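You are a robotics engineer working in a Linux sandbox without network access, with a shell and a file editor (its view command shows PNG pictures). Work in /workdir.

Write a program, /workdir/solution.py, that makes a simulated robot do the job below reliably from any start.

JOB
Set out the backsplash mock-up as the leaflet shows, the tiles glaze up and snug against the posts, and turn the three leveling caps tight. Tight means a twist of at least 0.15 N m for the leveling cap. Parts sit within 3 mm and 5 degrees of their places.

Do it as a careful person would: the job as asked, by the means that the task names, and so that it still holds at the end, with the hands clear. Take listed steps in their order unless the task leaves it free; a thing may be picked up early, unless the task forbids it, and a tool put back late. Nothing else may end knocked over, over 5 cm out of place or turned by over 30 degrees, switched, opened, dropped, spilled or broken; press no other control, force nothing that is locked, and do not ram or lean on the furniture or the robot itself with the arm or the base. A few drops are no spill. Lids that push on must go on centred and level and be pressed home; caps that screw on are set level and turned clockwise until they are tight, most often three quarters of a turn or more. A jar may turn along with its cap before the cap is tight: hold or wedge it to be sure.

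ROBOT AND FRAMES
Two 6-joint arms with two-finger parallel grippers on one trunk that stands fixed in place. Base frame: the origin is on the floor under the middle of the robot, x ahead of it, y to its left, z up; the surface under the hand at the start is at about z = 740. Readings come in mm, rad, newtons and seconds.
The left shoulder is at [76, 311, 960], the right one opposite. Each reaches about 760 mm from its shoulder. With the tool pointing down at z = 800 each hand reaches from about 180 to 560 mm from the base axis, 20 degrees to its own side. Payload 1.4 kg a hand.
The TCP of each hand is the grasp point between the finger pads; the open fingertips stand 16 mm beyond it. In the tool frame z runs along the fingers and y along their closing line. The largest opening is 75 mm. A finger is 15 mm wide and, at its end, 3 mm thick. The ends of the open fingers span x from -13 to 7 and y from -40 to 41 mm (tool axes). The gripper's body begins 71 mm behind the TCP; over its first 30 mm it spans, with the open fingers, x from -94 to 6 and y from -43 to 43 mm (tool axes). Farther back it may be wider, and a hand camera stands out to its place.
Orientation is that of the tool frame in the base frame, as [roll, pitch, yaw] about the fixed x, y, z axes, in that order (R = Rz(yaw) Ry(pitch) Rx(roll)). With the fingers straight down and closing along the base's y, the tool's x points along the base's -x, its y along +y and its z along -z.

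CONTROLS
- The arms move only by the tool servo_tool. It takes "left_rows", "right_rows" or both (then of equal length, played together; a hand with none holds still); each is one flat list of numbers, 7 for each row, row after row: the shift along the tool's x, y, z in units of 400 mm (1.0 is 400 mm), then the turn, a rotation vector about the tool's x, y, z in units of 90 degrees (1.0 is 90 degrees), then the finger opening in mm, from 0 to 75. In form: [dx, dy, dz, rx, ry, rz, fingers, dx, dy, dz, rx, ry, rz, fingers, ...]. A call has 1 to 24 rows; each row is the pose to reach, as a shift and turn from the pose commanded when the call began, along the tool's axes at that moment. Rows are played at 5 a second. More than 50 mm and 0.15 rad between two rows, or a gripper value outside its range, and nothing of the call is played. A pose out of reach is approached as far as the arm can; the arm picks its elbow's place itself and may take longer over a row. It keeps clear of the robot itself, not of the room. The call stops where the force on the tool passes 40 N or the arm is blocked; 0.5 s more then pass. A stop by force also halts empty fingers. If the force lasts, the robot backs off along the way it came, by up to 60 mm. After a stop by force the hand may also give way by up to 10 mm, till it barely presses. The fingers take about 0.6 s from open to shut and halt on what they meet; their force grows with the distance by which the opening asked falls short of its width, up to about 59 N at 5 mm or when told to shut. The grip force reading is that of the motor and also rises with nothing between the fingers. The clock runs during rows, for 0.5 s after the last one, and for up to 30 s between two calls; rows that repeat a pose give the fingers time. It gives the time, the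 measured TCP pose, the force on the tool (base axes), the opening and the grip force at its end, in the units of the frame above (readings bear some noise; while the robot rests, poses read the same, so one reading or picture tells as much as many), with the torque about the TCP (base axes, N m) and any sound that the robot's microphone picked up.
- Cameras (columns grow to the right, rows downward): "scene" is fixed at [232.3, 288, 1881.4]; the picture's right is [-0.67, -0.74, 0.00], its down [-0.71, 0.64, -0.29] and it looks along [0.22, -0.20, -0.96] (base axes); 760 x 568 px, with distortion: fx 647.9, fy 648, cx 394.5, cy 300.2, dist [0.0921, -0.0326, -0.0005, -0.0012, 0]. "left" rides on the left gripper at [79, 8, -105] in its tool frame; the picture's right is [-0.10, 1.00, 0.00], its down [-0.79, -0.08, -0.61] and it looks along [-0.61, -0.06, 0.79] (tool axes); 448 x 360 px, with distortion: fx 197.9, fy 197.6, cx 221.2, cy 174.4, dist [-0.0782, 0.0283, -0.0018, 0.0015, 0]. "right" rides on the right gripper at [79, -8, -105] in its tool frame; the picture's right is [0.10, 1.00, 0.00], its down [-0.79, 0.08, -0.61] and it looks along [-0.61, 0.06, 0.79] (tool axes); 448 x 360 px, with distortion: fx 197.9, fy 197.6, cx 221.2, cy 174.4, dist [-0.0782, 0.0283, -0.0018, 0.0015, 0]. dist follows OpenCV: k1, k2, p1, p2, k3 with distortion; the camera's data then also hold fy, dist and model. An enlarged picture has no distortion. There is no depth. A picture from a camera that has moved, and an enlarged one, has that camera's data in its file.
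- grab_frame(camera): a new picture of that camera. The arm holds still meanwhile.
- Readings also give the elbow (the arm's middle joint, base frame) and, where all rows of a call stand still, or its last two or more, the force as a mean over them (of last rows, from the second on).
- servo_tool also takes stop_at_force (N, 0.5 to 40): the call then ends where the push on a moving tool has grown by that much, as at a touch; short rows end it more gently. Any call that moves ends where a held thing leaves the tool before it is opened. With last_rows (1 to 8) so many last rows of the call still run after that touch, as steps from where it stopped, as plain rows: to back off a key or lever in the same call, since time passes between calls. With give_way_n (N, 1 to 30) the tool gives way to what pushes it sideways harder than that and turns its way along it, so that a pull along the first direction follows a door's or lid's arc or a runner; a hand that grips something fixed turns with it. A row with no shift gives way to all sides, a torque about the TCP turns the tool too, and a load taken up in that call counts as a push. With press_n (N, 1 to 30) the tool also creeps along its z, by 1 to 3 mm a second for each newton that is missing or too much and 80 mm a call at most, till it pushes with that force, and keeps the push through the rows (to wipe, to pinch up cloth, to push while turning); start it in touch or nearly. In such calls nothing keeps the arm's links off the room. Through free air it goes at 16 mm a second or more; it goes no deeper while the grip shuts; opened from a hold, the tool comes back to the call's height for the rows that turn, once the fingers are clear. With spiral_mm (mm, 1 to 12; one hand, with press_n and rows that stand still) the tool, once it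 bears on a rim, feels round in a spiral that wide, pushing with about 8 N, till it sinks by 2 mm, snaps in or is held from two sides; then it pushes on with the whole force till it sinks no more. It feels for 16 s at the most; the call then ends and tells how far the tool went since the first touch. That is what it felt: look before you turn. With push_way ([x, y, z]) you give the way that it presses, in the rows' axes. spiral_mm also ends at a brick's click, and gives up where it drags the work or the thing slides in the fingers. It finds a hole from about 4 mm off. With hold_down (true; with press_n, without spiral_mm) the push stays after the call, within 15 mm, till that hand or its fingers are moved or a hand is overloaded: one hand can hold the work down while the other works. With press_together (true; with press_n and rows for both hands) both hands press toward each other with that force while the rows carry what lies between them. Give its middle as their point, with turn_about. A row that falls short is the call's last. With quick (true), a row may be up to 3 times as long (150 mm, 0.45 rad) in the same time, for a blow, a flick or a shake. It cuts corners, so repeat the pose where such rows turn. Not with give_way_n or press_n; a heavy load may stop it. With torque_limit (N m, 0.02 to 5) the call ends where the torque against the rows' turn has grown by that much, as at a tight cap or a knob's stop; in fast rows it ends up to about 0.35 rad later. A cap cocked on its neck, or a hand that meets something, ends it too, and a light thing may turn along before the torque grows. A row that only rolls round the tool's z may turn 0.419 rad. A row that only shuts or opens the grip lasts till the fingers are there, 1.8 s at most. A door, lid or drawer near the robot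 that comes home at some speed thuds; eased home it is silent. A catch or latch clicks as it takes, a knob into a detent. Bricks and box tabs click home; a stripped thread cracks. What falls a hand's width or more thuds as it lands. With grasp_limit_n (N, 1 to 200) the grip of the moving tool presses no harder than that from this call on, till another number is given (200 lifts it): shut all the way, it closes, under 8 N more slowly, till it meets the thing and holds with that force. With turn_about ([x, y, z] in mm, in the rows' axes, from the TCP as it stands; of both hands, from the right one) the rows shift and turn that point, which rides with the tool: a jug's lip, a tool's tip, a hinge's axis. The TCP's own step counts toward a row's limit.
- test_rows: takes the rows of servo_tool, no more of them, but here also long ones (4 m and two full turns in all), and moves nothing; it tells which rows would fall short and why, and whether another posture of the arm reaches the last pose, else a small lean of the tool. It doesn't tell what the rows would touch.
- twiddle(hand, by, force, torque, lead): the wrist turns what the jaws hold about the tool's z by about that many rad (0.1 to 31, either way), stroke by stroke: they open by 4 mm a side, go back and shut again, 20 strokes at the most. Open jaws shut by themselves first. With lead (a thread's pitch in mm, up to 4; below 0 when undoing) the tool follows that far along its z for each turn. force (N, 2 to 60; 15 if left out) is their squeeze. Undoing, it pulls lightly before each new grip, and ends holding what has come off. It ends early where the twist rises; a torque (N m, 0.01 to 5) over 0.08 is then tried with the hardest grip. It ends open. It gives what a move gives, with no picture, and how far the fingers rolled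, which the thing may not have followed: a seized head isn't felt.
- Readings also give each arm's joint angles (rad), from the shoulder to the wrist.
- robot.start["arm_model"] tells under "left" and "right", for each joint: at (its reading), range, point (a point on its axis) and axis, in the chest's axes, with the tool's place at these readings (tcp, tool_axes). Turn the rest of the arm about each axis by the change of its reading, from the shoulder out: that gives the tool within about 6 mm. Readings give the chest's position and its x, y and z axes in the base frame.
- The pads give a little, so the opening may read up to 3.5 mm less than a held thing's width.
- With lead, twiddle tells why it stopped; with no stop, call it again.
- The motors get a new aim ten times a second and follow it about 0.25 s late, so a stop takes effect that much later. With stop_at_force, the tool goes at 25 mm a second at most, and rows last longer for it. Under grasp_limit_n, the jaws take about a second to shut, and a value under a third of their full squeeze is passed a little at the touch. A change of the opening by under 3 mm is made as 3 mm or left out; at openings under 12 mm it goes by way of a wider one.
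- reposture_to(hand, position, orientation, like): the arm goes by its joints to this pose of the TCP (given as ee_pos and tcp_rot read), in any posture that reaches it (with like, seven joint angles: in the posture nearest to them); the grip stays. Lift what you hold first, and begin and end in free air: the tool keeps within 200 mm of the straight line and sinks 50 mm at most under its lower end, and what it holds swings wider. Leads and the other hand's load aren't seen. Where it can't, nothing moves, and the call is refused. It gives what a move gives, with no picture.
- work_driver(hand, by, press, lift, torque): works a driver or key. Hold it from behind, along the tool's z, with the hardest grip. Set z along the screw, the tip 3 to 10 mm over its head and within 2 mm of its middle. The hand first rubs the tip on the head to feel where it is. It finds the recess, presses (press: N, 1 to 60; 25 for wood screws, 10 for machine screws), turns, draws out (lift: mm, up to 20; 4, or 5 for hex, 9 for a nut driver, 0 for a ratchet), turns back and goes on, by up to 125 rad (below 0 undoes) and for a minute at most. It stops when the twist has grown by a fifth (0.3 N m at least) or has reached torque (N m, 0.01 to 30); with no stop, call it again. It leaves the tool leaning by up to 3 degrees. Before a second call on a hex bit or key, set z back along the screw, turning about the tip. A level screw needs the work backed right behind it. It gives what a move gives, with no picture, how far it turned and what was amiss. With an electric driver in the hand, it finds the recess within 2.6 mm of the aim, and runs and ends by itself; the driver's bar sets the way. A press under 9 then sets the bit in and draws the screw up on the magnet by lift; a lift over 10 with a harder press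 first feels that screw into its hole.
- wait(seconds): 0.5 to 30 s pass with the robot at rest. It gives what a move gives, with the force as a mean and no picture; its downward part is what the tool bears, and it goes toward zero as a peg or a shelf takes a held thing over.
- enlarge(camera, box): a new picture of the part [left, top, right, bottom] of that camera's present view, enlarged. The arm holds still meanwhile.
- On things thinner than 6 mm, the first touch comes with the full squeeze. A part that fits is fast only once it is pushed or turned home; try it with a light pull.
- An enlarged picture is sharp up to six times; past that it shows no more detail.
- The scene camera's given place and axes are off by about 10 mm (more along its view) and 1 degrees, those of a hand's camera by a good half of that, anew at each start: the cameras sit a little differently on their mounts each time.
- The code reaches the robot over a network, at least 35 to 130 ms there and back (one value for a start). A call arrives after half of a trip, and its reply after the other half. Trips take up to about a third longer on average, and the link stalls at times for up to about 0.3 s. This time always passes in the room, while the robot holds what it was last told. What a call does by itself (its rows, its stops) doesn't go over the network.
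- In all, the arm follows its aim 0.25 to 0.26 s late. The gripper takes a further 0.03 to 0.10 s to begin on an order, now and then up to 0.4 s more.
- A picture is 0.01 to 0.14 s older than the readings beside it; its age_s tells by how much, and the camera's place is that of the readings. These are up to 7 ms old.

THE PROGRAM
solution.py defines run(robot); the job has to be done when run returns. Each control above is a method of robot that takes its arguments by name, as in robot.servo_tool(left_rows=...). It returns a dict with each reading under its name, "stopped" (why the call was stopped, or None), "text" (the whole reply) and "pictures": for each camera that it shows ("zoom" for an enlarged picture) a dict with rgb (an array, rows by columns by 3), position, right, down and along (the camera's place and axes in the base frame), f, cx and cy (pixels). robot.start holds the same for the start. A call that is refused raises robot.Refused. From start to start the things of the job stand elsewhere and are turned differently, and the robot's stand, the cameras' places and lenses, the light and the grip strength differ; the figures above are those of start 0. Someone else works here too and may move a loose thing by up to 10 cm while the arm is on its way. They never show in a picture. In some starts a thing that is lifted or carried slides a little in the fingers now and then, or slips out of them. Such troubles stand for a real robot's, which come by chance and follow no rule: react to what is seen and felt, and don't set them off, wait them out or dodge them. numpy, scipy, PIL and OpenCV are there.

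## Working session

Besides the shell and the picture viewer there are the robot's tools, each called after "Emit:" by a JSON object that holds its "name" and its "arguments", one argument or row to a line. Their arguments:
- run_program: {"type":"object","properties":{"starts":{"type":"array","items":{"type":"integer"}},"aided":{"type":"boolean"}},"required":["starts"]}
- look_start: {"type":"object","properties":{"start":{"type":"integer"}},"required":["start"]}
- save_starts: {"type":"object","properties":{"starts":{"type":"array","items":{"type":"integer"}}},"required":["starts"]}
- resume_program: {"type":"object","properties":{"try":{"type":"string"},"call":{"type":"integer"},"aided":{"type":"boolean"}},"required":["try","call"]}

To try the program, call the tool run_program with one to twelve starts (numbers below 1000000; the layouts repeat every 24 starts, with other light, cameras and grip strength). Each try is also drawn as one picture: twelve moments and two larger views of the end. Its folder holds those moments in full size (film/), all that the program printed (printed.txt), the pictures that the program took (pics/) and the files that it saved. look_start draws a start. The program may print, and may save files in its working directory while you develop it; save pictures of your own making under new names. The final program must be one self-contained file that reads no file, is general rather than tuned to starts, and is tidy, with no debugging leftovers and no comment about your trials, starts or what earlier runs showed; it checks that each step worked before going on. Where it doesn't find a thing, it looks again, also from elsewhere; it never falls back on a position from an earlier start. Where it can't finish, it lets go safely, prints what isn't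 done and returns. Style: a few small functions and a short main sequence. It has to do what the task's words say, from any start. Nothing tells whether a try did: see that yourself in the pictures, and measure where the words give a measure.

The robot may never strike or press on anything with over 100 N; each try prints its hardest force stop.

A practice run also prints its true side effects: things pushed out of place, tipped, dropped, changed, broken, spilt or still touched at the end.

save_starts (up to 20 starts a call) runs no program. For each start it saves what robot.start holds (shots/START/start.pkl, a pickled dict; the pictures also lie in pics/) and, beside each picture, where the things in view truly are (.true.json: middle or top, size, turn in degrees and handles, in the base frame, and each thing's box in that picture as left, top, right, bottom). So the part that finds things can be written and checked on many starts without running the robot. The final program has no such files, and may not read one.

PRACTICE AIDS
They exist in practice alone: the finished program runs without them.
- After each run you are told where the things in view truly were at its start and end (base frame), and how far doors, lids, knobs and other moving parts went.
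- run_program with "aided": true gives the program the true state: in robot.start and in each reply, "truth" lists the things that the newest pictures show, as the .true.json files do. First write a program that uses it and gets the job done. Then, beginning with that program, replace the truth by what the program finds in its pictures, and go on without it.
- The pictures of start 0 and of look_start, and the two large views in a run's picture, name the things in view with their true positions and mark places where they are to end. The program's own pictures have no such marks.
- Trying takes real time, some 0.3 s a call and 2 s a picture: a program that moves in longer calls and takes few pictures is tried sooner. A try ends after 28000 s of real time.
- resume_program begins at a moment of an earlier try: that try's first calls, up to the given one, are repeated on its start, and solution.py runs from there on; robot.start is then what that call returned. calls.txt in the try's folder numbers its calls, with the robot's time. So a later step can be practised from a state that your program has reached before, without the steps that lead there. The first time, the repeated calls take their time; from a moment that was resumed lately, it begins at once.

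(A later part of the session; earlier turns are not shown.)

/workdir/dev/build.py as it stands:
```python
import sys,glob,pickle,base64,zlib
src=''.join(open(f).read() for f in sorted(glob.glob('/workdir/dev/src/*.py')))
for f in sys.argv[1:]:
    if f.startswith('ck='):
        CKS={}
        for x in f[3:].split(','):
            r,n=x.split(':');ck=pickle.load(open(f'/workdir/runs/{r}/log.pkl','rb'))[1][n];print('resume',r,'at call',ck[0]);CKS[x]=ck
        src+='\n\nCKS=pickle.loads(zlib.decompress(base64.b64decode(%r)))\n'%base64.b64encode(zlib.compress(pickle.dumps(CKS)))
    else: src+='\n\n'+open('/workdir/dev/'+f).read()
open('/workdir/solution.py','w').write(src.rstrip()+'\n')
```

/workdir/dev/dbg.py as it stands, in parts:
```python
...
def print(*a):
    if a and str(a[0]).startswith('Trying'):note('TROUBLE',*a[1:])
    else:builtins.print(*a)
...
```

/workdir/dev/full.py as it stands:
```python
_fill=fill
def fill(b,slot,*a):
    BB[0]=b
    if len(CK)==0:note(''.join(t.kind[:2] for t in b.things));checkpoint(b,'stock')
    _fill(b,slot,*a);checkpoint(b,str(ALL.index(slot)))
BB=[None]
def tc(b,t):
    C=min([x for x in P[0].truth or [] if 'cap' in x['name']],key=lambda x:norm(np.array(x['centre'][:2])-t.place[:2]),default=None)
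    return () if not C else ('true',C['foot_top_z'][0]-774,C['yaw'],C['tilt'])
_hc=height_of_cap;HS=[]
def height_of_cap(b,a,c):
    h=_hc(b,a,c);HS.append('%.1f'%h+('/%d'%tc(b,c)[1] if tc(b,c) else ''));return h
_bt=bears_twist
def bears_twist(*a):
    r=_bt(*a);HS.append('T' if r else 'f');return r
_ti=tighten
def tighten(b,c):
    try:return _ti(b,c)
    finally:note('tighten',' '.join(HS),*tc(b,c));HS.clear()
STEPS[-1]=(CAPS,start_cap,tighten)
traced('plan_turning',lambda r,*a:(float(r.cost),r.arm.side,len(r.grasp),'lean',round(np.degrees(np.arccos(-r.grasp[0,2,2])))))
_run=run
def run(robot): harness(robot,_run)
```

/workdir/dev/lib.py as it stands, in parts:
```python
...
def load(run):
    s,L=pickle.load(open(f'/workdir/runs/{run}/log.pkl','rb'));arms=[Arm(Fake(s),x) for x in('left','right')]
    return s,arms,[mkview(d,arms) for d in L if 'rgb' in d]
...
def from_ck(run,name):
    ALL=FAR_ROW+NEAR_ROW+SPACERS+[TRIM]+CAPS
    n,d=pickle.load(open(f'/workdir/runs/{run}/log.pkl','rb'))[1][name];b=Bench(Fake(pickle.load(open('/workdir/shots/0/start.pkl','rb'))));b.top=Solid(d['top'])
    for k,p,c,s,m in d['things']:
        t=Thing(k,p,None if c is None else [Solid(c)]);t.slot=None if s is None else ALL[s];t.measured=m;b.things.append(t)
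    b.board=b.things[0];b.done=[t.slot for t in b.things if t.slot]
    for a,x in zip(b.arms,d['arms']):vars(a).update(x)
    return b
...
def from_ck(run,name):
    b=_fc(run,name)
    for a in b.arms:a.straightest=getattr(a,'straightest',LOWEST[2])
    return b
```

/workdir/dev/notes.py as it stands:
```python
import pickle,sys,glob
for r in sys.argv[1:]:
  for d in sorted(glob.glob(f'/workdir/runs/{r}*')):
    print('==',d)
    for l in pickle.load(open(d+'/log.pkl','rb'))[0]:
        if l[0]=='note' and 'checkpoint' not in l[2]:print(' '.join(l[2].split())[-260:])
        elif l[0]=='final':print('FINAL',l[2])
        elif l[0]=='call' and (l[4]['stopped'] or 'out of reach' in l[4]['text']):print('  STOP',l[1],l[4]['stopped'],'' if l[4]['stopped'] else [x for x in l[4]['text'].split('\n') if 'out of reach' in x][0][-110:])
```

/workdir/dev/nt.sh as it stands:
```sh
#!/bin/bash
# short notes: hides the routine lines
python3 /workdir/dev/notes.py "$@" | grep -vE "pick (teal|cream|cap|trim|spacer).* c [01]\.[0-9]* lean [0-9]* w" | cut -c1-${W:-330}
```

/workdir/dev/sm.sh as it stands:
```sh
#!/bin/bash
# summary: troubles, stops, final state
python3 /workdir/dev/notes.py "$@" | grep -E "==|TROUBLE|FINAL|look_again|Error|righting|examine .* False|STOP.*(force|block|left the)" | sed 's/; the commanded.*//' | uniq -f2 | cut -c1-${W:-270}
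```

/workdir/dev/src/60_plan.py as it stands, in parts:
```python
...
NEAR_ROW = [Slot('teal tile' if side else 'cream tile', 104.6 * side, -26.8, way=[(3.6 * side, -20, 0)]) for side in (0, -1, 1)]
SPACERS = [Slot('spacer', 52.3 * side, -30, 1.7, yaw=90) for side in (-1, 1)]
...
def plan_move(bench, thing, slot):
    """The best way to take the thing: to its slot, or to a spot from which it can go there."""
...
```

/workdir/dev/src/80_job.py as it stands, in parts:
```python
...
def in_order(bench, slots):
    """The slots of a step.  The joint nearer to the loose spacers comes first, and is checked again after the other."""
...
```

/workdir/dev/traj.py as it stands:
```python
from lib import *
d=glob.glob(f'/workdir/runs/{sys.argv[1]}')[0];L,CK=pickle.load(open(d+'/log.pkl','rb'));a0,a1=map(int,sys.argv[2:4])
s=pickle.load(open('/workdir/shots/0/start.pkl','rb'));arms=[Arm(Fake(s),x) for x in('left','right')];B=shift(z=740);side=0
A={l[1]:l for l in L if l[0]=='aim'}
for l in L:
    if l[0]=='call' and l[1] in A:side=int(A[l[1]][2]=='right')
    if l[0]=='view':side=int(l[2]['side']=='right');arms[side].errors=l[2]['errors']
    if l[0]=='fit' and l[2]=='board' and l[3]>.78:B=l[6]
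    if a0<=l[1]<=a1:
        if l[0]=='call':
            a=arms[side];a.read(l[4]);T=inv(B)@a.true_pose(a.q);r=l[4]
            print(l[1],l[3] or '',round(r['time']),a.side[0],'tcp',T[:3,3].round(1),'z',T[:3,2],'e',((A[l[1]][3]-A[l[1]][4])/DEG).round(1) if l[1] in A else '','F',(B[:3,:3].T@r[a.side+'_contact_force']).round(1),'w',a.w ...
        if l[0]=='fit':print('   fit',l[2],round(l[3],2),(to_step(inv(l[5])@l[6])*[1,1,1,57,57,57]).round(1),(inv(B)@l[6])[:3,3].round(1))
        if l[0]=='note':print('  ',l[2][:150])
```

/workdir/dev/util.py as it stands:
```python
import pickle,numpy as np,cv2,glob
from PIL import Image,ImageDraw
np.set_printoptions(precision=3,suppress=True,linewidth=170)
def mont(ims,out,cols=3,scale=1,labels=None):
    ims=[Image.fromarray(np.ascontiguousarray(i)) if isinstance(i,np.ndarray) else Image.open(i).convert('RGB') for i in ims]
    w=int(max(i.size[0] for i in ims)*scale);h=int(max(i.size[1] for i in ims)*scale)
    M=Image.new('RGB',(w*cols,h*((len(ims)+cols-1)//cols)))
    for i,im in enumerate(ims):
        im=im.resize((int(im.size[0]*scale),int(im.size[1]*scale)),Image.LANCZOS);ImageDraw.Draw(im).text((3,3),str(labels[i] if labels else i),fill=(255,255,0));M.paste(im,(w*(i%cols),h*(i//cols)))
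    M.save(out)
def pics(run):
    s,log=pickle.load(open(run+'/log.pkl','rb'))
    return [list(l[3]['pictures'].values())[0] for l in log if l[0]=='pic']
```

```bash
cd /workdir/dev; sed -i 's/| uniq -f2 |/| awk '"'"'{k=$0; sub(\/^\\[[^]]*\\]\/,"",k)} k!=p{print} {p=k}'"'"' |/' sm.sh; cat > t47.py <<'E'
import glob,pickle,re,sys,numpy as np
for d in sorted(sum([glob.glob(f'/workdir/runs/{r}*/log.pkl') for r in sys.argv[1:]],[])):
    L,CK=pickle.load(open(d,'rb'));N=[l for l in L if l[0]=='note'];out=[];t0=None
    for l in N:
        t=l[2]
        if 'pick trim' in t:t0=l[1];out.append(re.search(r'trim (\w c [\d.]+ lean \d+)',t)[1]+' s'*('stage' in t))
        if t0 and 'held' in t:out.append(re.sub(r'.*held ','',t)[:44])
        if t0 and ('hole_miss' in t or 'TROUBLE' in t):out.append('%d calls %s'%(l[1]-t0,t[t.index(']')+2:][:38]));t0=None
        if 'push' in t and 'hole' in N[N.index(l)-1][2]:out.append('PUSH')
    print(d.split('/')[3][9:],' | '.join(out))
E
python3 t47.py 037 038 039; python3 traj.py 039_start21 620 700 | grep -v "fit [tb][eo]" | cut -c1-62 | awk '{printf "%s%s", $0, (NR%3?"  ||  ":"\n")}' | sed 's/tcp//g;s/  */ /g'
```

```text
25 r c 0.00 lean 5 | 22 calls hole_miss -165.00 [-0.5  0.8  0. ] til
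29 l c 3.09 lean 46 | 45 calls hole_miss -165.00 [ 1.7 -1.9  6.4] til | PUSH
30 
31 r c 2.20 lean 37 | [0.97] [-0.3  0.1  0.2  0.   1.5 -0.3] | [0.97] [-0.4  0.1  0.  -0.   1.6 -0.1] | 52 calls TROUBLE the trim does not find its pin | r c 0.00 lean 5 | 18 calls hole_miss -165.00 [-0.3  0.7  0. ] til
33 l c 0.65 lean 35 | 21 calls hole_miss -165.00 [-0.3  0.7  0. ] til
34 l c 2.50 lean 46 | 26 calls hole_miss -165.00 [ 0.5 -5.2  6.6] til | PUSH
12 l c 2.65 lean 46 | 22 calls hole_miss -165.00 [-0.7  0.4  0. ] til | PUSH
13 r c 2.41 lean 46 | 27 calls hole_miss -165.00 [-0.8  0.4  0. ] til
14 
15 r c 2.19 lean 46 | 23 calls hole_miss -165.00 [-0.   0.7  0. ] til
16 
17 r c 1.54 lean 13 | 18 calls hole_miss -165.00 [-0.5  0.4  0. ] til
18 
19 r c 1.23 lean 45 | 25 calls hole_miss -165.00 [-0.   0.8  0. ] til
20 l c 1.95 lean 28 | 40 calls hole_miss -165.00 [-0.8  0.9  0. ] til
21 l c 2.03 lean 23 | [0.93] [ 0.1 -0.   1.7 -0.1  1.  -0. ] | 23 calls hole_miss -165.00 [-1.7 -5.  10.4] til | l c 0.08 lean 10 | [0.74, 0.71] [0. 0. 0. 0. 0. 0.] | 53 calls TROUBLE the trim does not find its pin | l c 0.08 lean 10 | 40 calls hole_miss -165.00 [ 0.9 -0.2  6.7] til | PUSH
22 r c 3.89 lean 41 | [0.98] [ 0.5 -0.6 -3.3 -0.  -2.   0.3] | 19 calls hole_miss -165.00 [-0.2  0.5  0. ] til
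23 l c 3.02 lean 46 | [0.88] [-0.5  0.4  1.9  0.   0.2  0.2] | 27 calls hole_miss -165.00 [ 1.4 -3.   5.7] til | PUSH
620 1224 l [ -3.5 -61.4 43.4] z [ 0.15 -0. -0.99] e [ || fit trim 0.74 [-0. 0.6 0.2 -0. 0.3 0.1] [ -1.4 -60.5 || fit trim 0.71 [ 0.5 0.1 -2.5 0.1 -2.7 0.7] [ -0.9 -61. 
 [621 t1224] held [0.74, 0.71] [0. 0. 0. 0. 0. 0.] || 623 1226 l [ -3.9 -62.2 33.3] z [ 0.15 -0. -0.99] e [- || 624 1228 l [ -2. -62.4 47.3] z [ 0.15 -0.01 -0.99] e [ 
625 1230 l [ -2.4 -63.8 33.4] z [ 0.15 -0.01 -0.99] e [ || 627 1232 l [ -3.2 -62.9 32.5] z [ 0.15 -0.01 -0.99] e [ || 628 1236 l [ -2.4 -63.7 32.5] z [ 0.16 -0.01 -0.99] e [ 
629 1240 l [ -3.8 -62.6 32.3] z [ 0.16 -0. -0.99] e [ || 630 1244 l [ -2.7 -63. 32.3] z [ 0.15 -0.01 -0.99] e [ || 631 1248 l [ -4.4 -62.7 32.5] z [ 0.17 0. -0.99] e [ 
632 1252 l [ -1.8 -63.4 32.4] z [ 0.15 -0.01 -0.99] e [- || 633 1256 l [ -4.8 -62.5 32.4] z [ 0.17 0.01 -0.99] e [0 || 634 1260 l [ -0.6 -62.8 32.5] z [ 0.14 -0.01 -0.99] e [-
635 1262 l [ -2.3 -63.7 40.7] z [ 0.14 -0.02 -0.99] e [- || fit trim 0.92 [ 0. 0.6 0.4 -0. 0.1 0.2] [ -0.2 -63.6 || 637 1264 l [ -4.7 -65.3 32.8] z [ 0.15 -0.01 -0.99] e [ 
638 1266 l [ -1.4 -63. 48.4] z [ 0.16 -0.01 -0.99] e [ || 639 1268 l [ -2.1 -63.4 33.2] z [ 0.15 -0.01 -0.99] e [ || 641 1270 l [ -3. -63.9 31.8] z [ 0.16 -0.01 -0.99] e [ 
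642 1274 l [ -2.7 -64.2 31.9] z [ 0.16 -0. -0.99] e [ || 643 1278 l [ -3.2 -64. 31.8] z [ 0.17 0. -0.99] e [ || 644 1282 l [ -1.4 -64.9 31.8] z [ 0.16 -0.01 -0.99] e [ 
645 1286 l [ -4.2 -64.3 31.4] z [ 0.17 0. -0.99] e [ || 646 1290 l [ -0.8 -64.4 31.7] z [ 0.15 -0. -0.99] e [ || 647 1294 l [ -4.2 -63.9 31.5] z [ 0.17 0. -0.99] e [ 
648 1298 l [ 0.3 -64.6 31.5] z [ 0.15 -0. -0.99] e [- || 649 1302 l [ -4.4 -63.4 31.5] z [ 0.18 0.01 -0.98] e [0 || 650 1306 l [ 1.5 -63.6 31.5] z [ 0.15 -0. -0.99] e [-
651 1311 l [ -5.2 -62.7 31.5] z [ 0.18 0.01 -0.98] e [0 || 652 1315 l [ 1.7 -63.9 31.3] z [ 0.14 -0. -0.99] e [- || 653 1318 l [ -0.1 -65.2 39. ] z [ 0.13 -0.01 -0.99] e [ 
 fit trim 0.9 [ 0.1 -0.1 0.7 -0. 0. -0. ] [ 2. -64.9 || 655 1319 l [ -3.2 -63.8 31.7] z [ 0.15 -0.01 -0.99] e [ || 656 1321 l [ -2.9 -60.1 48. ] z [ 0.16 -0.01 -0.99] e [ 
657 1323 l [ -4.4 -61.2 32.2] z [ 0.15 -0.01 -0.99] e [ || 659 1325 l [ -3.2 -61. 31.1] z [ 0.16 0. -0.99] e [ || 660 1329 l [ -2.8 -61.2 31.1] z [ 0.16 -0. -0.99] e [ 
661 1333 l [ -4.1 -60.6 30.9] z [ 0.17 0. -0.99] e [ || 662 1337 l [ -1.7 -61.7 31.1] z [ 0.16 -0. -0.99] e [ || 663 1341 l [ -4.2 -61.1 31.1] z [ 0.17 0.01 -0.99] e [ 
664 1345 l [ -0.6 -61.7 31. ] z [ 0.15 -0. -0.99] e [ || 665 1349 l [ -4.6 -61.7 30.7] z [ 0.17 0.01 -0.99] e [ || 666 1353 l [ -0.6 -62. 30.7] z [ 0.15 -0.01 -0.99] e [-
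667 1357 l [ -5.5 -61. 30.5] z [ 0.18 0.01 -0.98] e [ || 668 1361 l [ 0.5 -61.6 30.6] z [ 0.14 -0. -0.99] e [- || 669 1366 l [ -6. -60.9 30.4] z [ 0.18 0.01 -0.98] e [ 
670 1370 l [ 1.4 -61.9 30.6] z [ 0.14 -0.01 -0.99] e [- || 671 1373 l [ -1.3 -63.7 38.7] z [ 0.13 -0.02 -0.99] e [- || fit trim 0.86 [ 0.1 -0. 0.6 -0. -0.1 0. ] [ 1.3 -63.9 
 [672 t1373] TROUBLE the trim does not find its pins || 673 1376 l [ -93.1 -168.2 18.3] z [ 0.14 -0.04 -0.99] e || 674 1378 l [ -94.2 -167.3 -2.3] z [ 0.14 -0.04 -0.99] e
675 1380 l [ -94. -167.7 -2. ] z [ 0.14 -0.04 -0.99] e || 676 1381 l [ -94. -167.7 -2. ] z [ 0.14 -0.04 -0.99] e || 677 1383 l [ -94. -168.8 28.4] z [ 0.14 -0.04 -0.99] e
678 1387 l [ -85.6 -165.9 110.5] z [-0.01 0. -1. ] e || fit trim 0.99 [ 4. -1.2 -0.4 -0.1 -0.2 -0. ] [ -88. -169. || 680 1390 l [-241.3 -127.4 43.7] z [ 0.07 0.34 -0.94] e
 fit trim 0.99 [-1.7 1.6 -0.9 -0.5 -0.1 -0.1] [ -89.4 -167. || [681 t1390] end True [-1.7 1.6 -0.9 -0.5 -0.1 -0.1] true-m || 682 1395 l [ -91.1 -168.4 41.9] z [ 0.16 -0.04 -0.99] e
 fit trim 0.98 [ 0. -0.5 1.3 -0.1 -0. 0.2] [ -89.5 -168. || 684 1397 l [ -92.3 -170.4 13.7] z [ 0.16 -0.04 -0.99] e || 685 1399 l [ -92.9 -170.7 -2.3] z [ 0.16 -0.04 -0.99] e
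686 1400 l [ -91.9 -169.5 -2.3] z [ 0.16 -0.04 -0.99] e || 687 1401 l [ -91.8 -169.3 -2.2] z [ 0.16 -0.04 -0.99] e || 688 1403 l [ -92.4 -170.7 20.7] z [ 0.16 -0.04 -0.99] e
 [688 t1403] pick trim l c 0.08 lean 10 w 13.20 [-0.4 0. || 689 1406 l [ -4.7 -63.8 40.6] z [ 0.16 -0.02 -0.99] e [ || fit trim 0.93 [ 0. 0.6 0.4 -0. 0.1 0.3] [ -2.2 -64. 
692 1408 l [ -3.1 -63.6 33. ] z [ 0.17 -0.01 -0.99] e [ || 693 1410 l [ -2.4 -62. 48. ] z [ 0.16 -0.01 -0.99] e [ || 694 1412 l [ -3.7 -62.5 33. ] z [ 0.16 -0.01 -0.99] e [ 
696 1414 l [ -2.6 -62.3 32.6] z [ 0.17 -0. -0.99] e [ || 697 1418 l [ -2.5 -62.6 32.6] z [ 0.17 -0. -0.99] e [ || 698 1422 l [ -3.2 -62. 32.5] z [ 0.17 0. -0.99] e [ 
699 1425 l [ -1.5 -62.7 32.3] z [ 0.17 -0. -0.99] e [ || 700 1429 l [ -3.5 -62.2 32.4] z [ 0.18 0. -0.98] e [ || 
```

```bash
cd /workdir/dev; python3 build.py dbg.py full.py; python3 - <<'E'
from lib import *
b=from_ck('039_start18','4')
for s in NEAR_ROW[1:]:
    for t in b.things:
        if t.kind==s.kind and not t.slot:p=plan_move(b,t,s);print(round(p.cost,2),p.arm.side,p.spot is not None)
import importlib
print(in_order(b,SPACERS)[0])
E
```

```text
4.78 left False
5.78 left True
0.5 left False
1.74 left False
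the spacer at (-52, -30) on the board
```

Emit:
{"name": "run_program", "arguments": {
  "starts": [42,40,38,27,26,28,66,32]
}}

```text
start 42: the program ran to its end; ended at 1444 s after 738 calls; force stops 2, the hardest at 40 N; side effects: none; picture: runs/040_start42/film.png
truly, at the start (base frame, mm): tile mock-up board middle [512.0, -97.0, 769.0], turned 101.0 degrees; cream half tile middle [714.0, -472.0, 745.0], turned 44.0 degrees; teal subway tile middle [409.0, 205.0, 745.0], turned -146.0 degrees; teal subway tile middle [616.0, 421.0, 745.0], turned -98.0 degrees; cream half tile middle [622.0, -475.0, 745.0], turned 169.0 degrees; teal subway tile middle [644.0, 277.0, 745.0], turned 34.0 degrees; cream subway tile middle [529.0, 198.0, 745.0], turned 86.0 degrees; teal subway tile middle [380.0, 383.0, 745.0], turned 101.0 degrees; joint spacer middle [348.0, -540.0, 752.0], turned -70.0 degrees; joint spacer middle [493.0, -515.0, 752.0], turned -49.0 degrees; edge trim middle [688.0, 9.0, 745.0], turned 82.0 degrees; leveling cap middle [360.0, -197.0, 757.0], turned -98.0 degrees; leveling cap middle [452.0, -426.0, 757.0], turned 170.0 degrees; leveling cap middle [379.0, -465.0, 757.0], turned -110.0 degrees
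truly, at the end (base frame, mm): tile mock-up board middle [511.0, -97.0, 769.0], turned 101.0 degrees; cream half tile middle [461.0, 25.0, 769.0], turned 100.0 degrees; teal subway tile middle [494.0, -153.0, 769.0], turned -80.0 degrees; teal subway tile middle [519.0, 11.0, 769.0], turned 100.0 degrees; cream half tile middle [509.0, -230.0, 769.0], turned -80.0 degrees; teal subway tile middle [557.0, -196.0, 769.0], turned -79.0 degrees; cream subway tile middle [538.0, -92.0, 769.0], turned 101.0 degrees; teal subway tile middle [475.0, -51.0, 769.0], turned -79.0 degrees; joint spacer middle [529.0, -40.0, 778.0], turned -79.0 degrees; joint spacer middle [548.0, -144.0, 778.0], turned -78.0 degrees; edge trim middle [610.0, 139.0, 745.0], turned -62.0 degrees; leveling cap middle [360.0, -197.0, 757.0], turned -98.0 degrees; leveling cap middle [452.0, -426.0, 757.0], turned 170.0 degrees; leveling cap middle [379.0, -465.0, 757.0], turned -110.0 degrees
Stopped: the trim at (0, -60) on the board is not in place.  Not done: the trim at (0, -60) on the board; the cap at (0, 0) on the board; the cap at (-104, 0) on the board; the cap at (104, 0) on the board.
calls 737 t 1443.6

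start 40: the program ran to its end; ended at 2147 s after 973 calls; force stops 0; side effects: none; picture: runs/040_start40/film.png
truly, at the start (base frame, mm): tile mock-up board middle [495.0, 32.0, 769.0], turned -89.0 degrees; cream half tile middle [665.0, -378.0, 745.0], turned -25.0 degrees; teal subway tile middle [363.0, 225.0, 745.0], turned -85.0 degrees; teal subway tile middle [553.0, 445.0, 745.0], turned -30.0 degrees; cream half tile middle [561.0, -455.0, 745.0], turned -28.0 degrees; teal subway tile middle [760.0, 302.0, 745.0], turned 11.0 degrees; cream subway tile middle [547.0, 325.0, 745.0], turned -76.0 degrees; teal subway tile middle [263.0, 280.0, 745.0], turned 118.0 degrees; joint spacer middle [727.0, -214.0, 752.0], turned 142.0 degrees; joint spacer middle [703.0, -272.0, 752.0], turned -140.0 degrees; edge trim middle [622.0, 74.0, 745.0], turned -94.0 degrees; leveling cap middle [320.0, -127.0, 757.0], turned 96.0 degrees; leveling cap middle [561.0, -323.0, 757.0], turned -160.0 degrees; leveling cap middle [427.0, -375.0, 757.0], turned -12.0 degrees
truly, at the end (base frame, mm): tile mock-up board middle [494.0, 32.0, 769.0], turned -89.0 degrees; cream half tile middle [524.0, -98.0, 769.0], turned 91.0 degrees; teal subway tile middle [466.0, 136.0, 769.0], turned 91.0 degrees; teal subway tile middle [521.0, 84.0, 769.0], turned -88.0 degrees; cream half tile middle [519.0, 162.0, 769.0], turned 91.0 degrees; teal subway tile middle [469.0, -74.0, 769.0], turned -89.0 degrees; cream subway tile middle [468.0, 30.0, 769.0], turned 91.0 degrees; teal subway tile middle [522.0, -20.0, 769.0], turned 91.0 degrees; joint spacer middle [462.0, 83.0, 778.0], turned 92.0 degrees; joint spacer middle [465.0, -22.0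, 778.0], turned -88.0 degrees; edge trim middle [435.0, 31.0, 769.0], turned -89.0 degrees; leveling cap middle [494.0, 32.0, 791.0], turned -160.0 degrees; leveling cap middle [493.0, 136.0, 791.0], turned -5.0 degrees; leveling cap middle [496.0, -72.0, 791.0], turned 145.0 degrees
calls 972 t 2147.2

start 38: the program ran to its end; ended at 2250 s after 1059 calls; force stops 0; side effects: none; picture: runs/040_start38/film.png
truly, at the start (base frame, mm): tile mock-up board middle [505.0, -83.0, 769.0], turned -83.0 degrees; cream half tile middle [680.0, -501.0, 745.0], turned -96.0 degrees; teal subway tile middle [288.0, 185.0, 745.0], turned -80.0 degrees; teal subway tile middle [688.0, 365.0, 745.0], turned -35.0 degrees; cream half tile middle [474.0, -464.0, 745.0], turned -4.0 degrees; teal subway tile middle [734.0, 201.0, 745.0], turned -22.0 degrees; cream subway tile middle [463.0, 188.0, 745.0], turned -113.0 degrees; teal subway tile middle [547.0, 354.0, 745.0], turned -63.0 degrees; joint spacer middle [654.0, -47.0, 752.0], turned 134.0 degrees; joint spacer middle [530.0, -567.0, 752.0], turned -25.0 degrees; edge trim middle [363.0, -186.0, 745.0], turned -91.0 degrees; leveling cap middle [297.0, -179.0, 757.0], turned 178.0 degrees; leveling cap middle [450.0, -398.0, 757.0], turned 172.0 degrees; leveling cap middle [391.0, -511.0, 757.0], turned -170.0 degrees
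truly, at the end (base frame, mm): tile mock-up board middle [504.0, -83.0, 769.0], turned -83.0 degrees; cream half tile middle [546.0, -209.0, 769.0], turned -83.0 degrees; teal subway tile middle [537.0, -132.0, 769.0], turned 97.0 degrees; teal subway tile middle [464.0, 17.0, 769.0], turned -83.0 degrees; cream half tile middle [516.0, 49.0, 769.0], turned 96.0 degrees; teal subway tile middle [490.0, -190.0, 769.0], turned -84.0 degrees; cream subway tile middle [478.0, -87.0, 769.0], turned 97.0 degrees; teal subway tile middle [524.0, -28.0, 769.0], turned -83.0 degrees; joint spacer middle [465.0, -35.0, 778.0], turned 99.0 degrees; joint spacer middle [481.0, -139.0, 778.0], turned 96.0 degrees; edge trim middle [445.0, -90.0, 769.0], turned -83.0 degrees; leveling cap middle [491.0, 20.0, 791.0], turned -110.0 degrees; leveling cap middle [504.0, -83.0, 791.0], turned 162.0 degrees; leveling cap middle [517.0, -186.0, 791.0], turned 7.0 degrees
calls 1058 t 2249.4

start 27: the program ran to its end; ended at 4315 s after 2401 calls; force stops 0; side effects: none; picture: runs/040_start27/film.png
truly, at the start (base frame, mm): tile mock-up board middle [425.0, -186.0, 769.0], turned 16.0 degrees; cream half tile middle [732.0, -585.0, 745.0], turned 57.0 degrees; teal subway tile middle [346.0, 7.0, 745.0], turned -175.0 degrees; teal subway tile middle [618.0, 244.0, 745.0], turned 87.0 degrees; cream half tile middle [542.0, -626.0, 745.0], turned -133.0 degrees; teal subway tile middle [693.0, 39.0, 745.0], turned 28.0 degrees; cream subway tile middle [520.0, 47.0, 745.0], turned -85.0 degrees; teal subway tile middle [500.0, 254.0, 745.0], turned -144.0 degrees; joint spacer middle [382.0, -364.0, 752.0], turned -115.0 degrees; joint spacer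 middle [506.0, -367.0, 752.0], turned 67.0 degrees; edge trim middle [713.0, -209.0, 745.0], turned 86.0 degrees; leveling cap middle [263.0, -405.0, 757.0], turned 106.0 degrees; leveling cap middle [327.0, -387.0, 757.0], turned 153.0 degrees; leveling cap middle [388.0, -415.0, 757.0], turned -15.0 degrees
truly, at the end (base frame, mm): tile mock-up board middle [425.0, -186.0, 769.0], turned 17.0 degrees; cream half tile middle [542.0, -123.0, 769.0], turned -163.0 degrees; teal subway tile middle [367.0, -175.0, 769.0], turned -163.0 degrees; teal subway tile middle [332.0, -241.0, 769.0], turned 16.0 degrees; cream half tile middle [293.0, -197.0, 769.0], turned -164.0 degrees; teal subway tile middle [532.0, -182.0, 769.0], turned 16.0 degrees; cream subway tile middle [432.0, -211.0, 769.0], turned -164.0 degrees; teal subway tile middle [467.0, -145.0, 769.0], turned -163.0 degrees; joint spacer middle [382.0, -229.0, 778.0], turned 16.0 degrees; joint spacer middle [483.0, -200.0, 778.0], turned 17.0 degrees; edge trim middle [600.0, 147.0, 747.0], turned 87.0 degrees; leveling cap middle [263.0, -405.0, 757.0], turned 106.0 degrees; leveling cap middle [327.0, -387.0, 757.0], turned 153.0 degrees; leveling cap middle [388.0, -415.0, 757.0], turned -15.0 degrees
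Stopped: the trim at (0, -60) on the board is not in place.  Not done: the trim at (0, -60) on the board; the cap at (0, 0) on the board; the cap at (-104, 0) on the board; the cap at (104, 0) on the board.
calls 2400 t 4314.5

start 26: the program ran to its end; ended at 1961 s after 944 calls; force stops 0; side effects: none; picture: runs/040_start26/film.png
truly, at the start (base frame, mm): tile mock-up board middle [468.0, -120.0, 769.0], turned -90.0 degrees; cream half tile middle [557.0, -482.0, 745.0], turned -92.0 degrees; teal subway tile middle [311.0, 109.0, 745.0], turned 104.0 degrees; teal subway tile middle [474.0, 283.0, 745.0], turned 130.0 degrees; cream half tile middle [457.0, -454.0, 745.0], turned -92.0 degrees; teal subway tile middle [604.0, 217.0, 745.0], turned 57.0 degrees; cream subway tile middle [460.0, 145.0, 745.0], turned -119.0 degrees; teal subway tile middle [280.0, 292.0, 745.0], turned 140.0 degrees; joint spacer middle [266.0, -288.0, 752.0], turned 54.0 degrees; joint spacer middle [732.0, -482.0, 752.0], turned -59.0 degrees; edge trim middle [636.0, -259.0, 745.0], turned -96.0 degrees; leveling cap middle [250.0, -224.0, 757.0], turned 5.0 degrees; leveling cap middle [283.0, -368.0, 757.0], turned 31.0 degrees; leveling cap middle [359.0, -487.0, 757.0], turned -165.0 degrees
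truly, at the end (base frame, mm): tile mock-up board middle [466.0, -121.0, 769.0], turned -90.0 degrees; cream half tile middle [492.0, -252.0, 769.0], turned 89.0 degrees; teal subway tile middle [493.0, -69.0, 769.0], turned 90.0 degrees; teal subway tile middle [492.0, -173.0, 769.0], turned 90.0 degrees; cream half tile middle [493.0, 9.0, 769.0], turned 90.0 degrees; teal subway tile middle [438.0, -225.0, 769.0], turned -90.0 degrees; cream subway tile middle [439.0, -121.0, 769.0], turned 90.0 degrees; teal subway tile middle [439.0, -17.0, 769.0], turned 90.0 degrees; joint spacer middle [436.0, -172.0, 778.0], turned 90.0 degrees; joint spacer middle [437.0, -69.0, 778.0], turned -90.0 degrees; edge trim middle [406.0, -120.0, 769.0], turned 90.0 degrees; leveling cap middle [465.0, -225.0, 791.0], turned -93.0 degrees; leveling cap middle [466.0, -17.0, 791.0], turned 157.0 degrees; leveling cap middle [466.0, -121.0, 791.0], turned 164.0 degrees
calls 943 t 1960.9

start 28: the program ran to its end; ended at 1944 s after 936 calls; force stops 0; side effects: none; picture: runs/040_start28/film.png
truly, at the start (base frame, mm): tile mock-up board middle [489.0, -131.0, 769.0], turned -94.0 degrees; cream half tile middle [625.0, -418.0, 745.0], turned 7.0 degrees; teal subway tile middle [318.0, 44.0, 745.0], turned -92.0 degrees; teal subway tile middle [532.0, 404.0, 745.0], turned -107.0 degrees; cream half tile middle [513.0, -560.0, 745.0], turned -31.0 degrees; teal subway tile middle [647.0, 248.0, 745.0], turned 6.0 degrees; cream subway tile middle [440.0, 139.0, 745.0], turned 83.0 degrees; teal subway tile middle [308.0, 255.0, 745.0], turned -90.0 degrees; joint spacer middle [665.0, -502.0, 752.0], turned -22.0 degrees; joint spacer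 middle [439.0, -376.0, 749.0], turned -169.0 degrees; edge trim middle [688.0, -291.0, 745.0], turned -86.0 degrees; leveling cap middle [263.0, -218.0, 757.0], turned 99.0 degrees; leveling cap middle [440.0, -468.0, 757.0], turned 47.0 degrees; leveling cap middle [388.0, -564.0, 757.0], turned -13.0 degrees
truly, at the end (base frame, mm): tile mock-up board middle [488.0, -131.0, 769.0], turned -94.0 degrees; cream half tile middle [525.0, -4.0, 769.0], turned 85.0 degrees; teal subway tile middle [519.0, -81.0, 769.0], turned -94.0 degrees; teal subway tile middle [470.0, -24.0, 769.0], turned 86.0 degrees; cream half tile middle [505.0, -263.0, 769.0], turned 85.0 degrees; teal subway tile middle [454.0, -233.0, 769.0], turned -94.0 degrees; cream subway tile middle [462.0, -130.0, 769.0], turned 86.0 degrees; teal subway tile middle [512.0, -185.0, 769.0], turned -95.0 degrees; joint spacer middle [454.0, -181.0, 778.0], turned 86.0 degrees; joint spacer middle [462.0, -77.0, 778.0], turned -94.0 degrees; edge trim middle [429.0, -127.0, 769.0], turned -94.0 degrees; leveling cap middle [480.0, -235.0, 791.0], turned 163.0 degrees; leveling cap middle [488.0, -131.0, 791.0], turned -10.0 degrees; leveling cap middle [496.0, -27.0, 791.0], turned -11.0 degrees
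calls 935 t 1943.7

start 66: the program ran to its end; ended at 2010 s after 916 calls; force stops 3, the hardest at 40 N; side effects: none; picture: runs/040_start66/film.png
truly, at the start (base frame, mm): tile mock-up board middle [512.0, -97.0, 769.0], turned 101.0 degrees; cream half tile middle [714.0, -472.0, 745.0], turned 44.0 degrees; teal subway tile middle [409.0, 205.0, 745.0], turned -146.0 degrees; teal subway tile middle [616.0, 421.0, 745.0], turned -98.0 degrees; cream half tile middle [622.0, -475.0, 745.0], turned 169.0 degrees; teal subway tile middle [644.0, 277.0, 745.0], turned 34.0 degrees; cream subway tile middle [529.0, 198.0, 745.0], turned 86.0 degrees; teal subway tile middle [380.0, 383.0, 745.0], turned 101.0 degrees; joint spacer middle [348.0, -540.0, 752.0], turned -70.0 degrees; joint spacer middle [493.0, -515.0, 752.0], turned -49.0 degrees; edge trim middle [688.0, 9.0, 745.0], turned 82.0 degrees; leveling cap middle [360.0, -197.0, 757.0], turned -98.0 degrees; leveling cap middle [452.0, -426.0, 757.0], turned 170.0 degrees; leveling cap middle [379.0, -465.0, 757.0], turned -110.0 degrees
truly, at the end (base frame, mm): tile mock-up board middle [512.0, -98.0, 769.0], turned 101.0 degrees; cream half tile middle [461.0, 25.0, 769.0], turned 101.0 degrees; teal subway tile middle [494.0, -154.0, 769.0], turned -80.0 degrees; teal subway tile middle [519.0, 10.0, 769.0], turned 101.0 degrees; cream half tile middle [509.0, -230.0, 769.0], turned -80.0 degrees; teal subway tile middle [558.0, -197.0, 769.0], turned 100.0 degrees; cream subway tile middle [538.0, -93.0, 769.0], turned 100.0 degrees; teal subway tile middle [475.0, -52.0, 769.0], turned -79.0 degrees; joint spacer middle [530.0, -41.0, 778.0], turned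 -77.0 degrees; joint spacer middle [550.0, -145.0, 778.0], turned -79.0 degrees; edge trim middle [570.0, -86.0, 769.0], turned -79.0 degrees; leveling cap middle [492.0, 4.0, 791.0], turned 15.0 degrees; leveling cap middle [512.0, -98.0, 791.0], turned -46.0 degrees; leveling cap middle [531.0, -200.0, 791.0], turned -3.0 degrees
calls 915 t 2009.7

start 32: the program ran to its end; ended at 2280 s after 1093 calls; force stops 0; side effects: none; picture: runs/040_start32/film.png
truly, at the start (base frame, mm): tile mock-up board middle [468.0, 80.0, 769.0], turned -90.0 degrees; cream half tile middle [698.0, -276.0, 745.0], turned -120.0 degrees; teal subway tile middle [311.0, 274.0, 745.0], turned 49.0 degrees; teal subway tile middle [445.0, 581.0, 745.0], turned 45.0 degrees; cream half tile middle [473.0, -310.0, 745.0], turned -112.0 degrees; teal subway tile middle [637.0, 293.0, 745.0], turned -129.0 degrees; cream subway tile middle [505.0, 336.0, 745.0], turned -72.0 degrees; teal subway tile middle [268.0, 491.0, 745.0], turned 68.0 degrees; joint spacer middle [356.0, -60.0, 752.0], turned 48.0 degrees; joint spacer middle [409.0, -204.0, 752.0], turned -90.0 degrees; edge trim middle [599.0, 5.0, 745.0], turned -81.0 degrees; leveling cap middle [272.0, -139.0, 757.0], turned -54.0 degrees; leveling cap middle [362.0, -217.0, 757.0], turned -79.0 degrees; leveling cap middle [401.0, -307.0, 757.0], turned -63.0 degrees
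truly, at the end (base frame, mm): tile mock-up board middle [464.0, 80.0, 769.0], turned -89.0 degrees; cream half tile middle [493.0, -50.0, 769.0], turned -90.0 degrees; teal subway tile middle [492.0, 28.0, 769.0], turned -89.0 degrees; teal subway tile middle [490.0, 132.0, 769.0], turned -89.0 degrees; cream half tile middle [489.0, 210.0, 769.0], turned -90.0 degrees; teal subway tile middle [439.0, -25.0, 769.0], turned 91.0 degrees; cream subway tile middle [437.0, 81.0, 769.0], turned 91.0 degrees; teal subway tile middle [435.0, 185.0, 769.0], turned 90.0 degrees; joint spacer middle [436.0, 28.0, 778.0], turned 91.0 degrees; joint spacer middle [434.0, 133.0, 778.0], turned -89.0 degrees; edge trim middle [404.0, 80.0, 769.0], turned -89.0 degrees; leveling cap middle [464.0, 80.0, 791.0], turned -16.0 degrees; leveling cap middle [462.0, 184.0, 791.0], turned -22.0 degrees; leveling cap middle [465.0, -24.0, 791.0], turned 70.0 degrees
calls 1092 t 2280.2
```

```bash
cd /workdir/dev; W=130 ./sm.sh 040 | head -50; python3 t47.py 040 | cut -c1-420
```

```text
== /workdir/runs/040_start26
[375 t717] TROUBLE the spacer sits askew in the fingers
  STOP 931 stopped in row 21 (right hand): the held thing left the tool
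== /workdir/runs/040_start27
  STOP 340 stopped in row 6 (right hand): the held thing left the tool
[340 t669] TROUBLE the teal tile is not in the fingers
[730 t1318] examine trim False [593.6 151.1] vs exp [-38. -69.7 0.5]
[752 t1356] look_again [('trim', array([594., 153.]))]
[765 t1381] examine trim False [595. 150.] vs exp [-2.9 -1.6 -0. ]
[786 t1413] look_again [('trim', array([594., 152.]))]
[799 t1439] examine trim False [594.1 152.9] vs exp [ 1. -0.5 0.8]
[821 t1478] look_again [('trim', array([590., 151.]))]
[835 t1507] examine trim False [594.7 151.9] vs exp [ 1.1 -4.7 0.2]
[857 t1544] look_again [('trim', array([594., 153.]))]
[870 t1570] examine trim False [593.7 152. ] vs exp [-1. -0.2 -0.1]
[870 t1570] TROUBLE a trim cannot be found
[891 t1602] look_again [('trim', array([595., 152.]))]
[904 t1628] examine trim False [593.6 151. ] vs exp [-1. 1.4 -0.3]
[926 t1666] look_again [('trim', array([591., 152.]))]
[940 t1695] examine trim False [594.1 151.1] vs exp [-0.8 -3. -0.2]
[962 t1732] look_again [('trim', array([594., 153.]))]
[975 t1758] examine trim False [593.6 152. ] vs exp [-1. -0.1 -0.3]
[996 t1790] look_again [('trim', array([596., 153.]))]
[1009 t1816] examine trim False [594.5 151. ] vs exp [-2. 1.1 -0. ]
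[1009 t1816] TROUBLE a trim cannot be found
[1031 t1855] look_again [('trim', array([590., 151.]))]
[1045 t1883] examine trim False [594.9 151.1] vs exp [ 0.3 -4.6 0.4]
[1067 t1920] look_again [('trim', array([594., 152.]))]
[1080 t1945] examine trim False [594.5 151. ] vs exp [-1. -0.9 0.3]
[1101 t1978] look_again [('trim', array([595., 153.]))]
[1114 t2003] examine trim False [593.7 152. ] vs exp [-1. 1.2 0.2]
[1136 t2041] look_again [('trim', array([591., 152.]))]
[1150 t2070] examine trim False [594.3 152. ] vs exp [ 0.2 -3.6 -0. ]
[1150 t2070] TROUBLE a trim cannot be found
[1172 t2107] look_again [('trim', array([593., 153.]))]
[1185 t2132] examine trim False [594.1 152. ] vs exp [-1. -0.6 0.1]
[1206 t2165] look_again [('trim', array([595., 153.]))]
[1219 t2190] examine trim False [594.5 153. ] vs exp [0. 0.6 0.2]
[1241 t2228] look_again [('trim', array([591., 152.]))]
[1255 t2257] examine trim False [594. 152.] vs exp [ 0.1 -3.3 0. ]
[1277 t2294] look_again [('trim', array([593., 152.]))]
[1290 t2320] examine trim False [594.3 152. ] vs exp [ 0. -0.9 0.1]
[1290 t2320] TROUBLE a trim cannot be found
[1311 t2352] look_again [('trim', array([595., 152.]))]
[1324 t2378] examine trim False [594.1 152. ] vs exp [-0. 1. 0.2]
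[1346 t2417] look_again [('trim', array([590., 152.]))]
[1360 t2446] examine trim False [593.9 152. ] vs exp [ 0.2 -4. 0.3]
[1382 t2484] look_again [('trim', array([593., 154.]))]
[1395 t2509] examine trim False [593.7 152. ] vs exp [-2. -0.5 0.2]
[1416 t2541] look_again [('trim', array([595., 152.]))]
26 r c 1.82 lean 12 | [0.7, 0.7] [ 0.  0.  0.  0.  0. -0.] | 22 calls hole_miss -165.00 [-1.3  0.8  0. ] til
27 
28 r c 1.61 lean 13 | 17 calls hole_miss -165.00 [-0.1 -0.3  0. ] til
32 l c 1.86 lean 37 | 18 calls hole_miss -165.00 [-0.9  1.   0. ] til
38 r c 0.00 lean 5 | 20 calls hole_miss -165.00 [-1.3  4.   4.9] til | r c 0.00 lean 5 | 39 calls hole_miss -165.00 [-0.2  0.4  0. ] til
40 r c 4.25 lean 37 | 20 calls hole_miss -165.00 [-0.2  0.   0. ] til | PUSH
42 l c 2.00 lean 50 | [0.81] [ 0.4  0.2  0.3  0.  -1.8  0.2] | 34 calls TROUBLE the left hand does not come to
66 l c 3.54 lean 46 | 7 calls TROUBLE the left arm was stopped on it | l c 1.31 lean 50 | 17 calls hole_miss -165.00 [0.4 1.7 0. ] tilt N
```

```bash
cd /workdir/dev; W=150 ./nt.sh 040_start42 | sed -n '/trim/,$p' | head -40; echo; W=150 ./nt.sh 040_start27 | sed -n '/trim/,$p' | head -36
```

```text
[542 t990] drag trim l to [641.8 263.9] got [647.4 270.7]
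[546 t997] end True [ 1.6 1.1 -0.1 -0.2 0. 0. ] true-me None
[557 t1024] drag trim l to [554.2 339.2] got [553.2 339.7]
[561 t1030] end True [-12.5 -1.3 -0.1 0.1 -0. -0. ] true-me None
[561 t1030] examine trim True [559.1 322.1] vs exp [-17.1 -7.2 -0. ]
[570 t1049] pick trim l c 2.00 lean 50 w 13.00 [ 0.9 0. 1.2 0. -0.1 0. ]
  STOP 571 stopped in row 18 (left hand): the force on the tool passed its limit at 40 N (the readings are from after the stop); the commanded pose is
  STOP 573 stopped in row 4 (left hand): the force on the tool passed its limit at 40 N (the readings are from after the stop); the commanded pose is 
[586 t1112] held [0.81] [ 0.4 0.2 0.3 0. -1.8 0.2]
[604 t1154] TROUBLE the left hand does not come to rest where it should
[613 t1173] end True [ 1. -0.2 -1.4 -0.3 -0.1 -0.3] true-me None
[624 t1199] TROUBLE the left hand does not come to rest where it should
[635 t1222] TROUBLE the left hand does not come to rest where it should
[646 t1246] TROUBLE the left hand does not come to rest where it should
[657 t1270] TROUBLE the left hand does not come to rest where it should
[668 t1294] TROUBLE the left hand does not come to rest where it should
[679 t1317] TROUBLE the left hand does not come to rest where it should
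[690 t1340] TROUBLE the left hand does not come to rest where it should
[701 t1365] TROUBLE the left hand does not come to rest where it should
[712 t1388] TROUBLE the left hand does not come to rest where it should
[723 t1412] TROUBLE the left hand does not come to rest where it should
[734 t1436] TROUBLE the left hand does not come to rest where it should

[683 t1223] drag trim r to [664.6 -27.3] got [656.2 -16.1]
[687 t1230] end True [-0.3 -1.1 -0.8 0.7 -0.1 -0. ] true-me None
[687 t1230] examine trim True [660.4 -20.4] vs exp [-4.1 -4.4 0.5]
[699 t1262] drag trim l to [666.1 99.5] got [669.1 105.5]
[703 t1268] end True [-0.6 -0.7 -0.3 0.3 0.1 -0. ] true-me None
[718 t1300] drag trim l to [539.4 192.8] got [526. 192.5]
[730 t1318] examine trim False [593.6 151.1] vs exp [-38. -69.7 0.5]
[752 t1356] look_again [('trim', array([594., 153.]))]
[765 t1381] examine trim False [595. 150.] vs exp [-2.9 -1.6 -0. ]
[786 t1413] look_again [('trim', array([594., 152.]))]
[799 t1439] examine trim False [594.1 152.9] vs exp [ 1. -0.5 0.8]
[821 t1478] look_again [('trim', array([590., 151.]))]
[835 t1507] examine trim False [594.7 151.9] vs exp [ 1.1 -4.7 0.2]
[857 t1544] look_again [('trim', array([594., 153.]))]
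[870 t1570] examine trim False [593.7 152. ] vs exp [-1. -0.2 -0.1]
[870 t1570] TROUBLE a trim cannot be found
[891 t1602] look_again [('trim', array([595., 152.]))]
[904 t1628] examine trim False [593.6 151. ] vs exp [-1. 1.4 -0.3]
[926 t1666] look_again [('trim', array([591., 152.]))]
[940 t1695] examine trim False [594.1 151.1] vs exp [-0.8 -3. -0.2]
[962 t1732] look_again [('trim', array([594., 153.]))]
[975 t1758] examine trim False [593.6 152. ] vs exp [-1. -0.1 -0.3]
[996 t1790] look_again [('trim', array([596., 153.]))]
[1009 t1816] examine trim False [594.5 151. ] vs exp [-2. 1.1 -0. ]
[1009 t1816] TROUBLE a trim cannot be found
[1031 t1855] look_again [('trim', array([590., 151.]))]
[1045 t1883] examine trim False [594.9 151.1] vs exp [ 0.3 -4.6 0.4]
[1067 t1920] look_again [('trim', array([594., 152.]))]
[1080 t1945] examine trim False [594.5 151. ] vs exp [-1. -0.9 0.3]
[1101 t1978] look_again [('trim', array([595., 153.]))]
[1114 t2003] examine trim False [593.7 152. ] vs exp [-1. 1.2 0.2]
[1136 t2041] look_again [('trim', array([591., 152.]))]
[1150 t2070] examine trim False [594.3 152. ] vs exp [ 0.2 -3.6 -0. ]
[1150 t2070] TROUBLE a trim cannot be found
[1172 t2107] look_again [('trim', array([593., 153.]))]
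[1185 t2132] examine trim False [594.1 152. ] vs exp [-1. -0.6 0.1]
```

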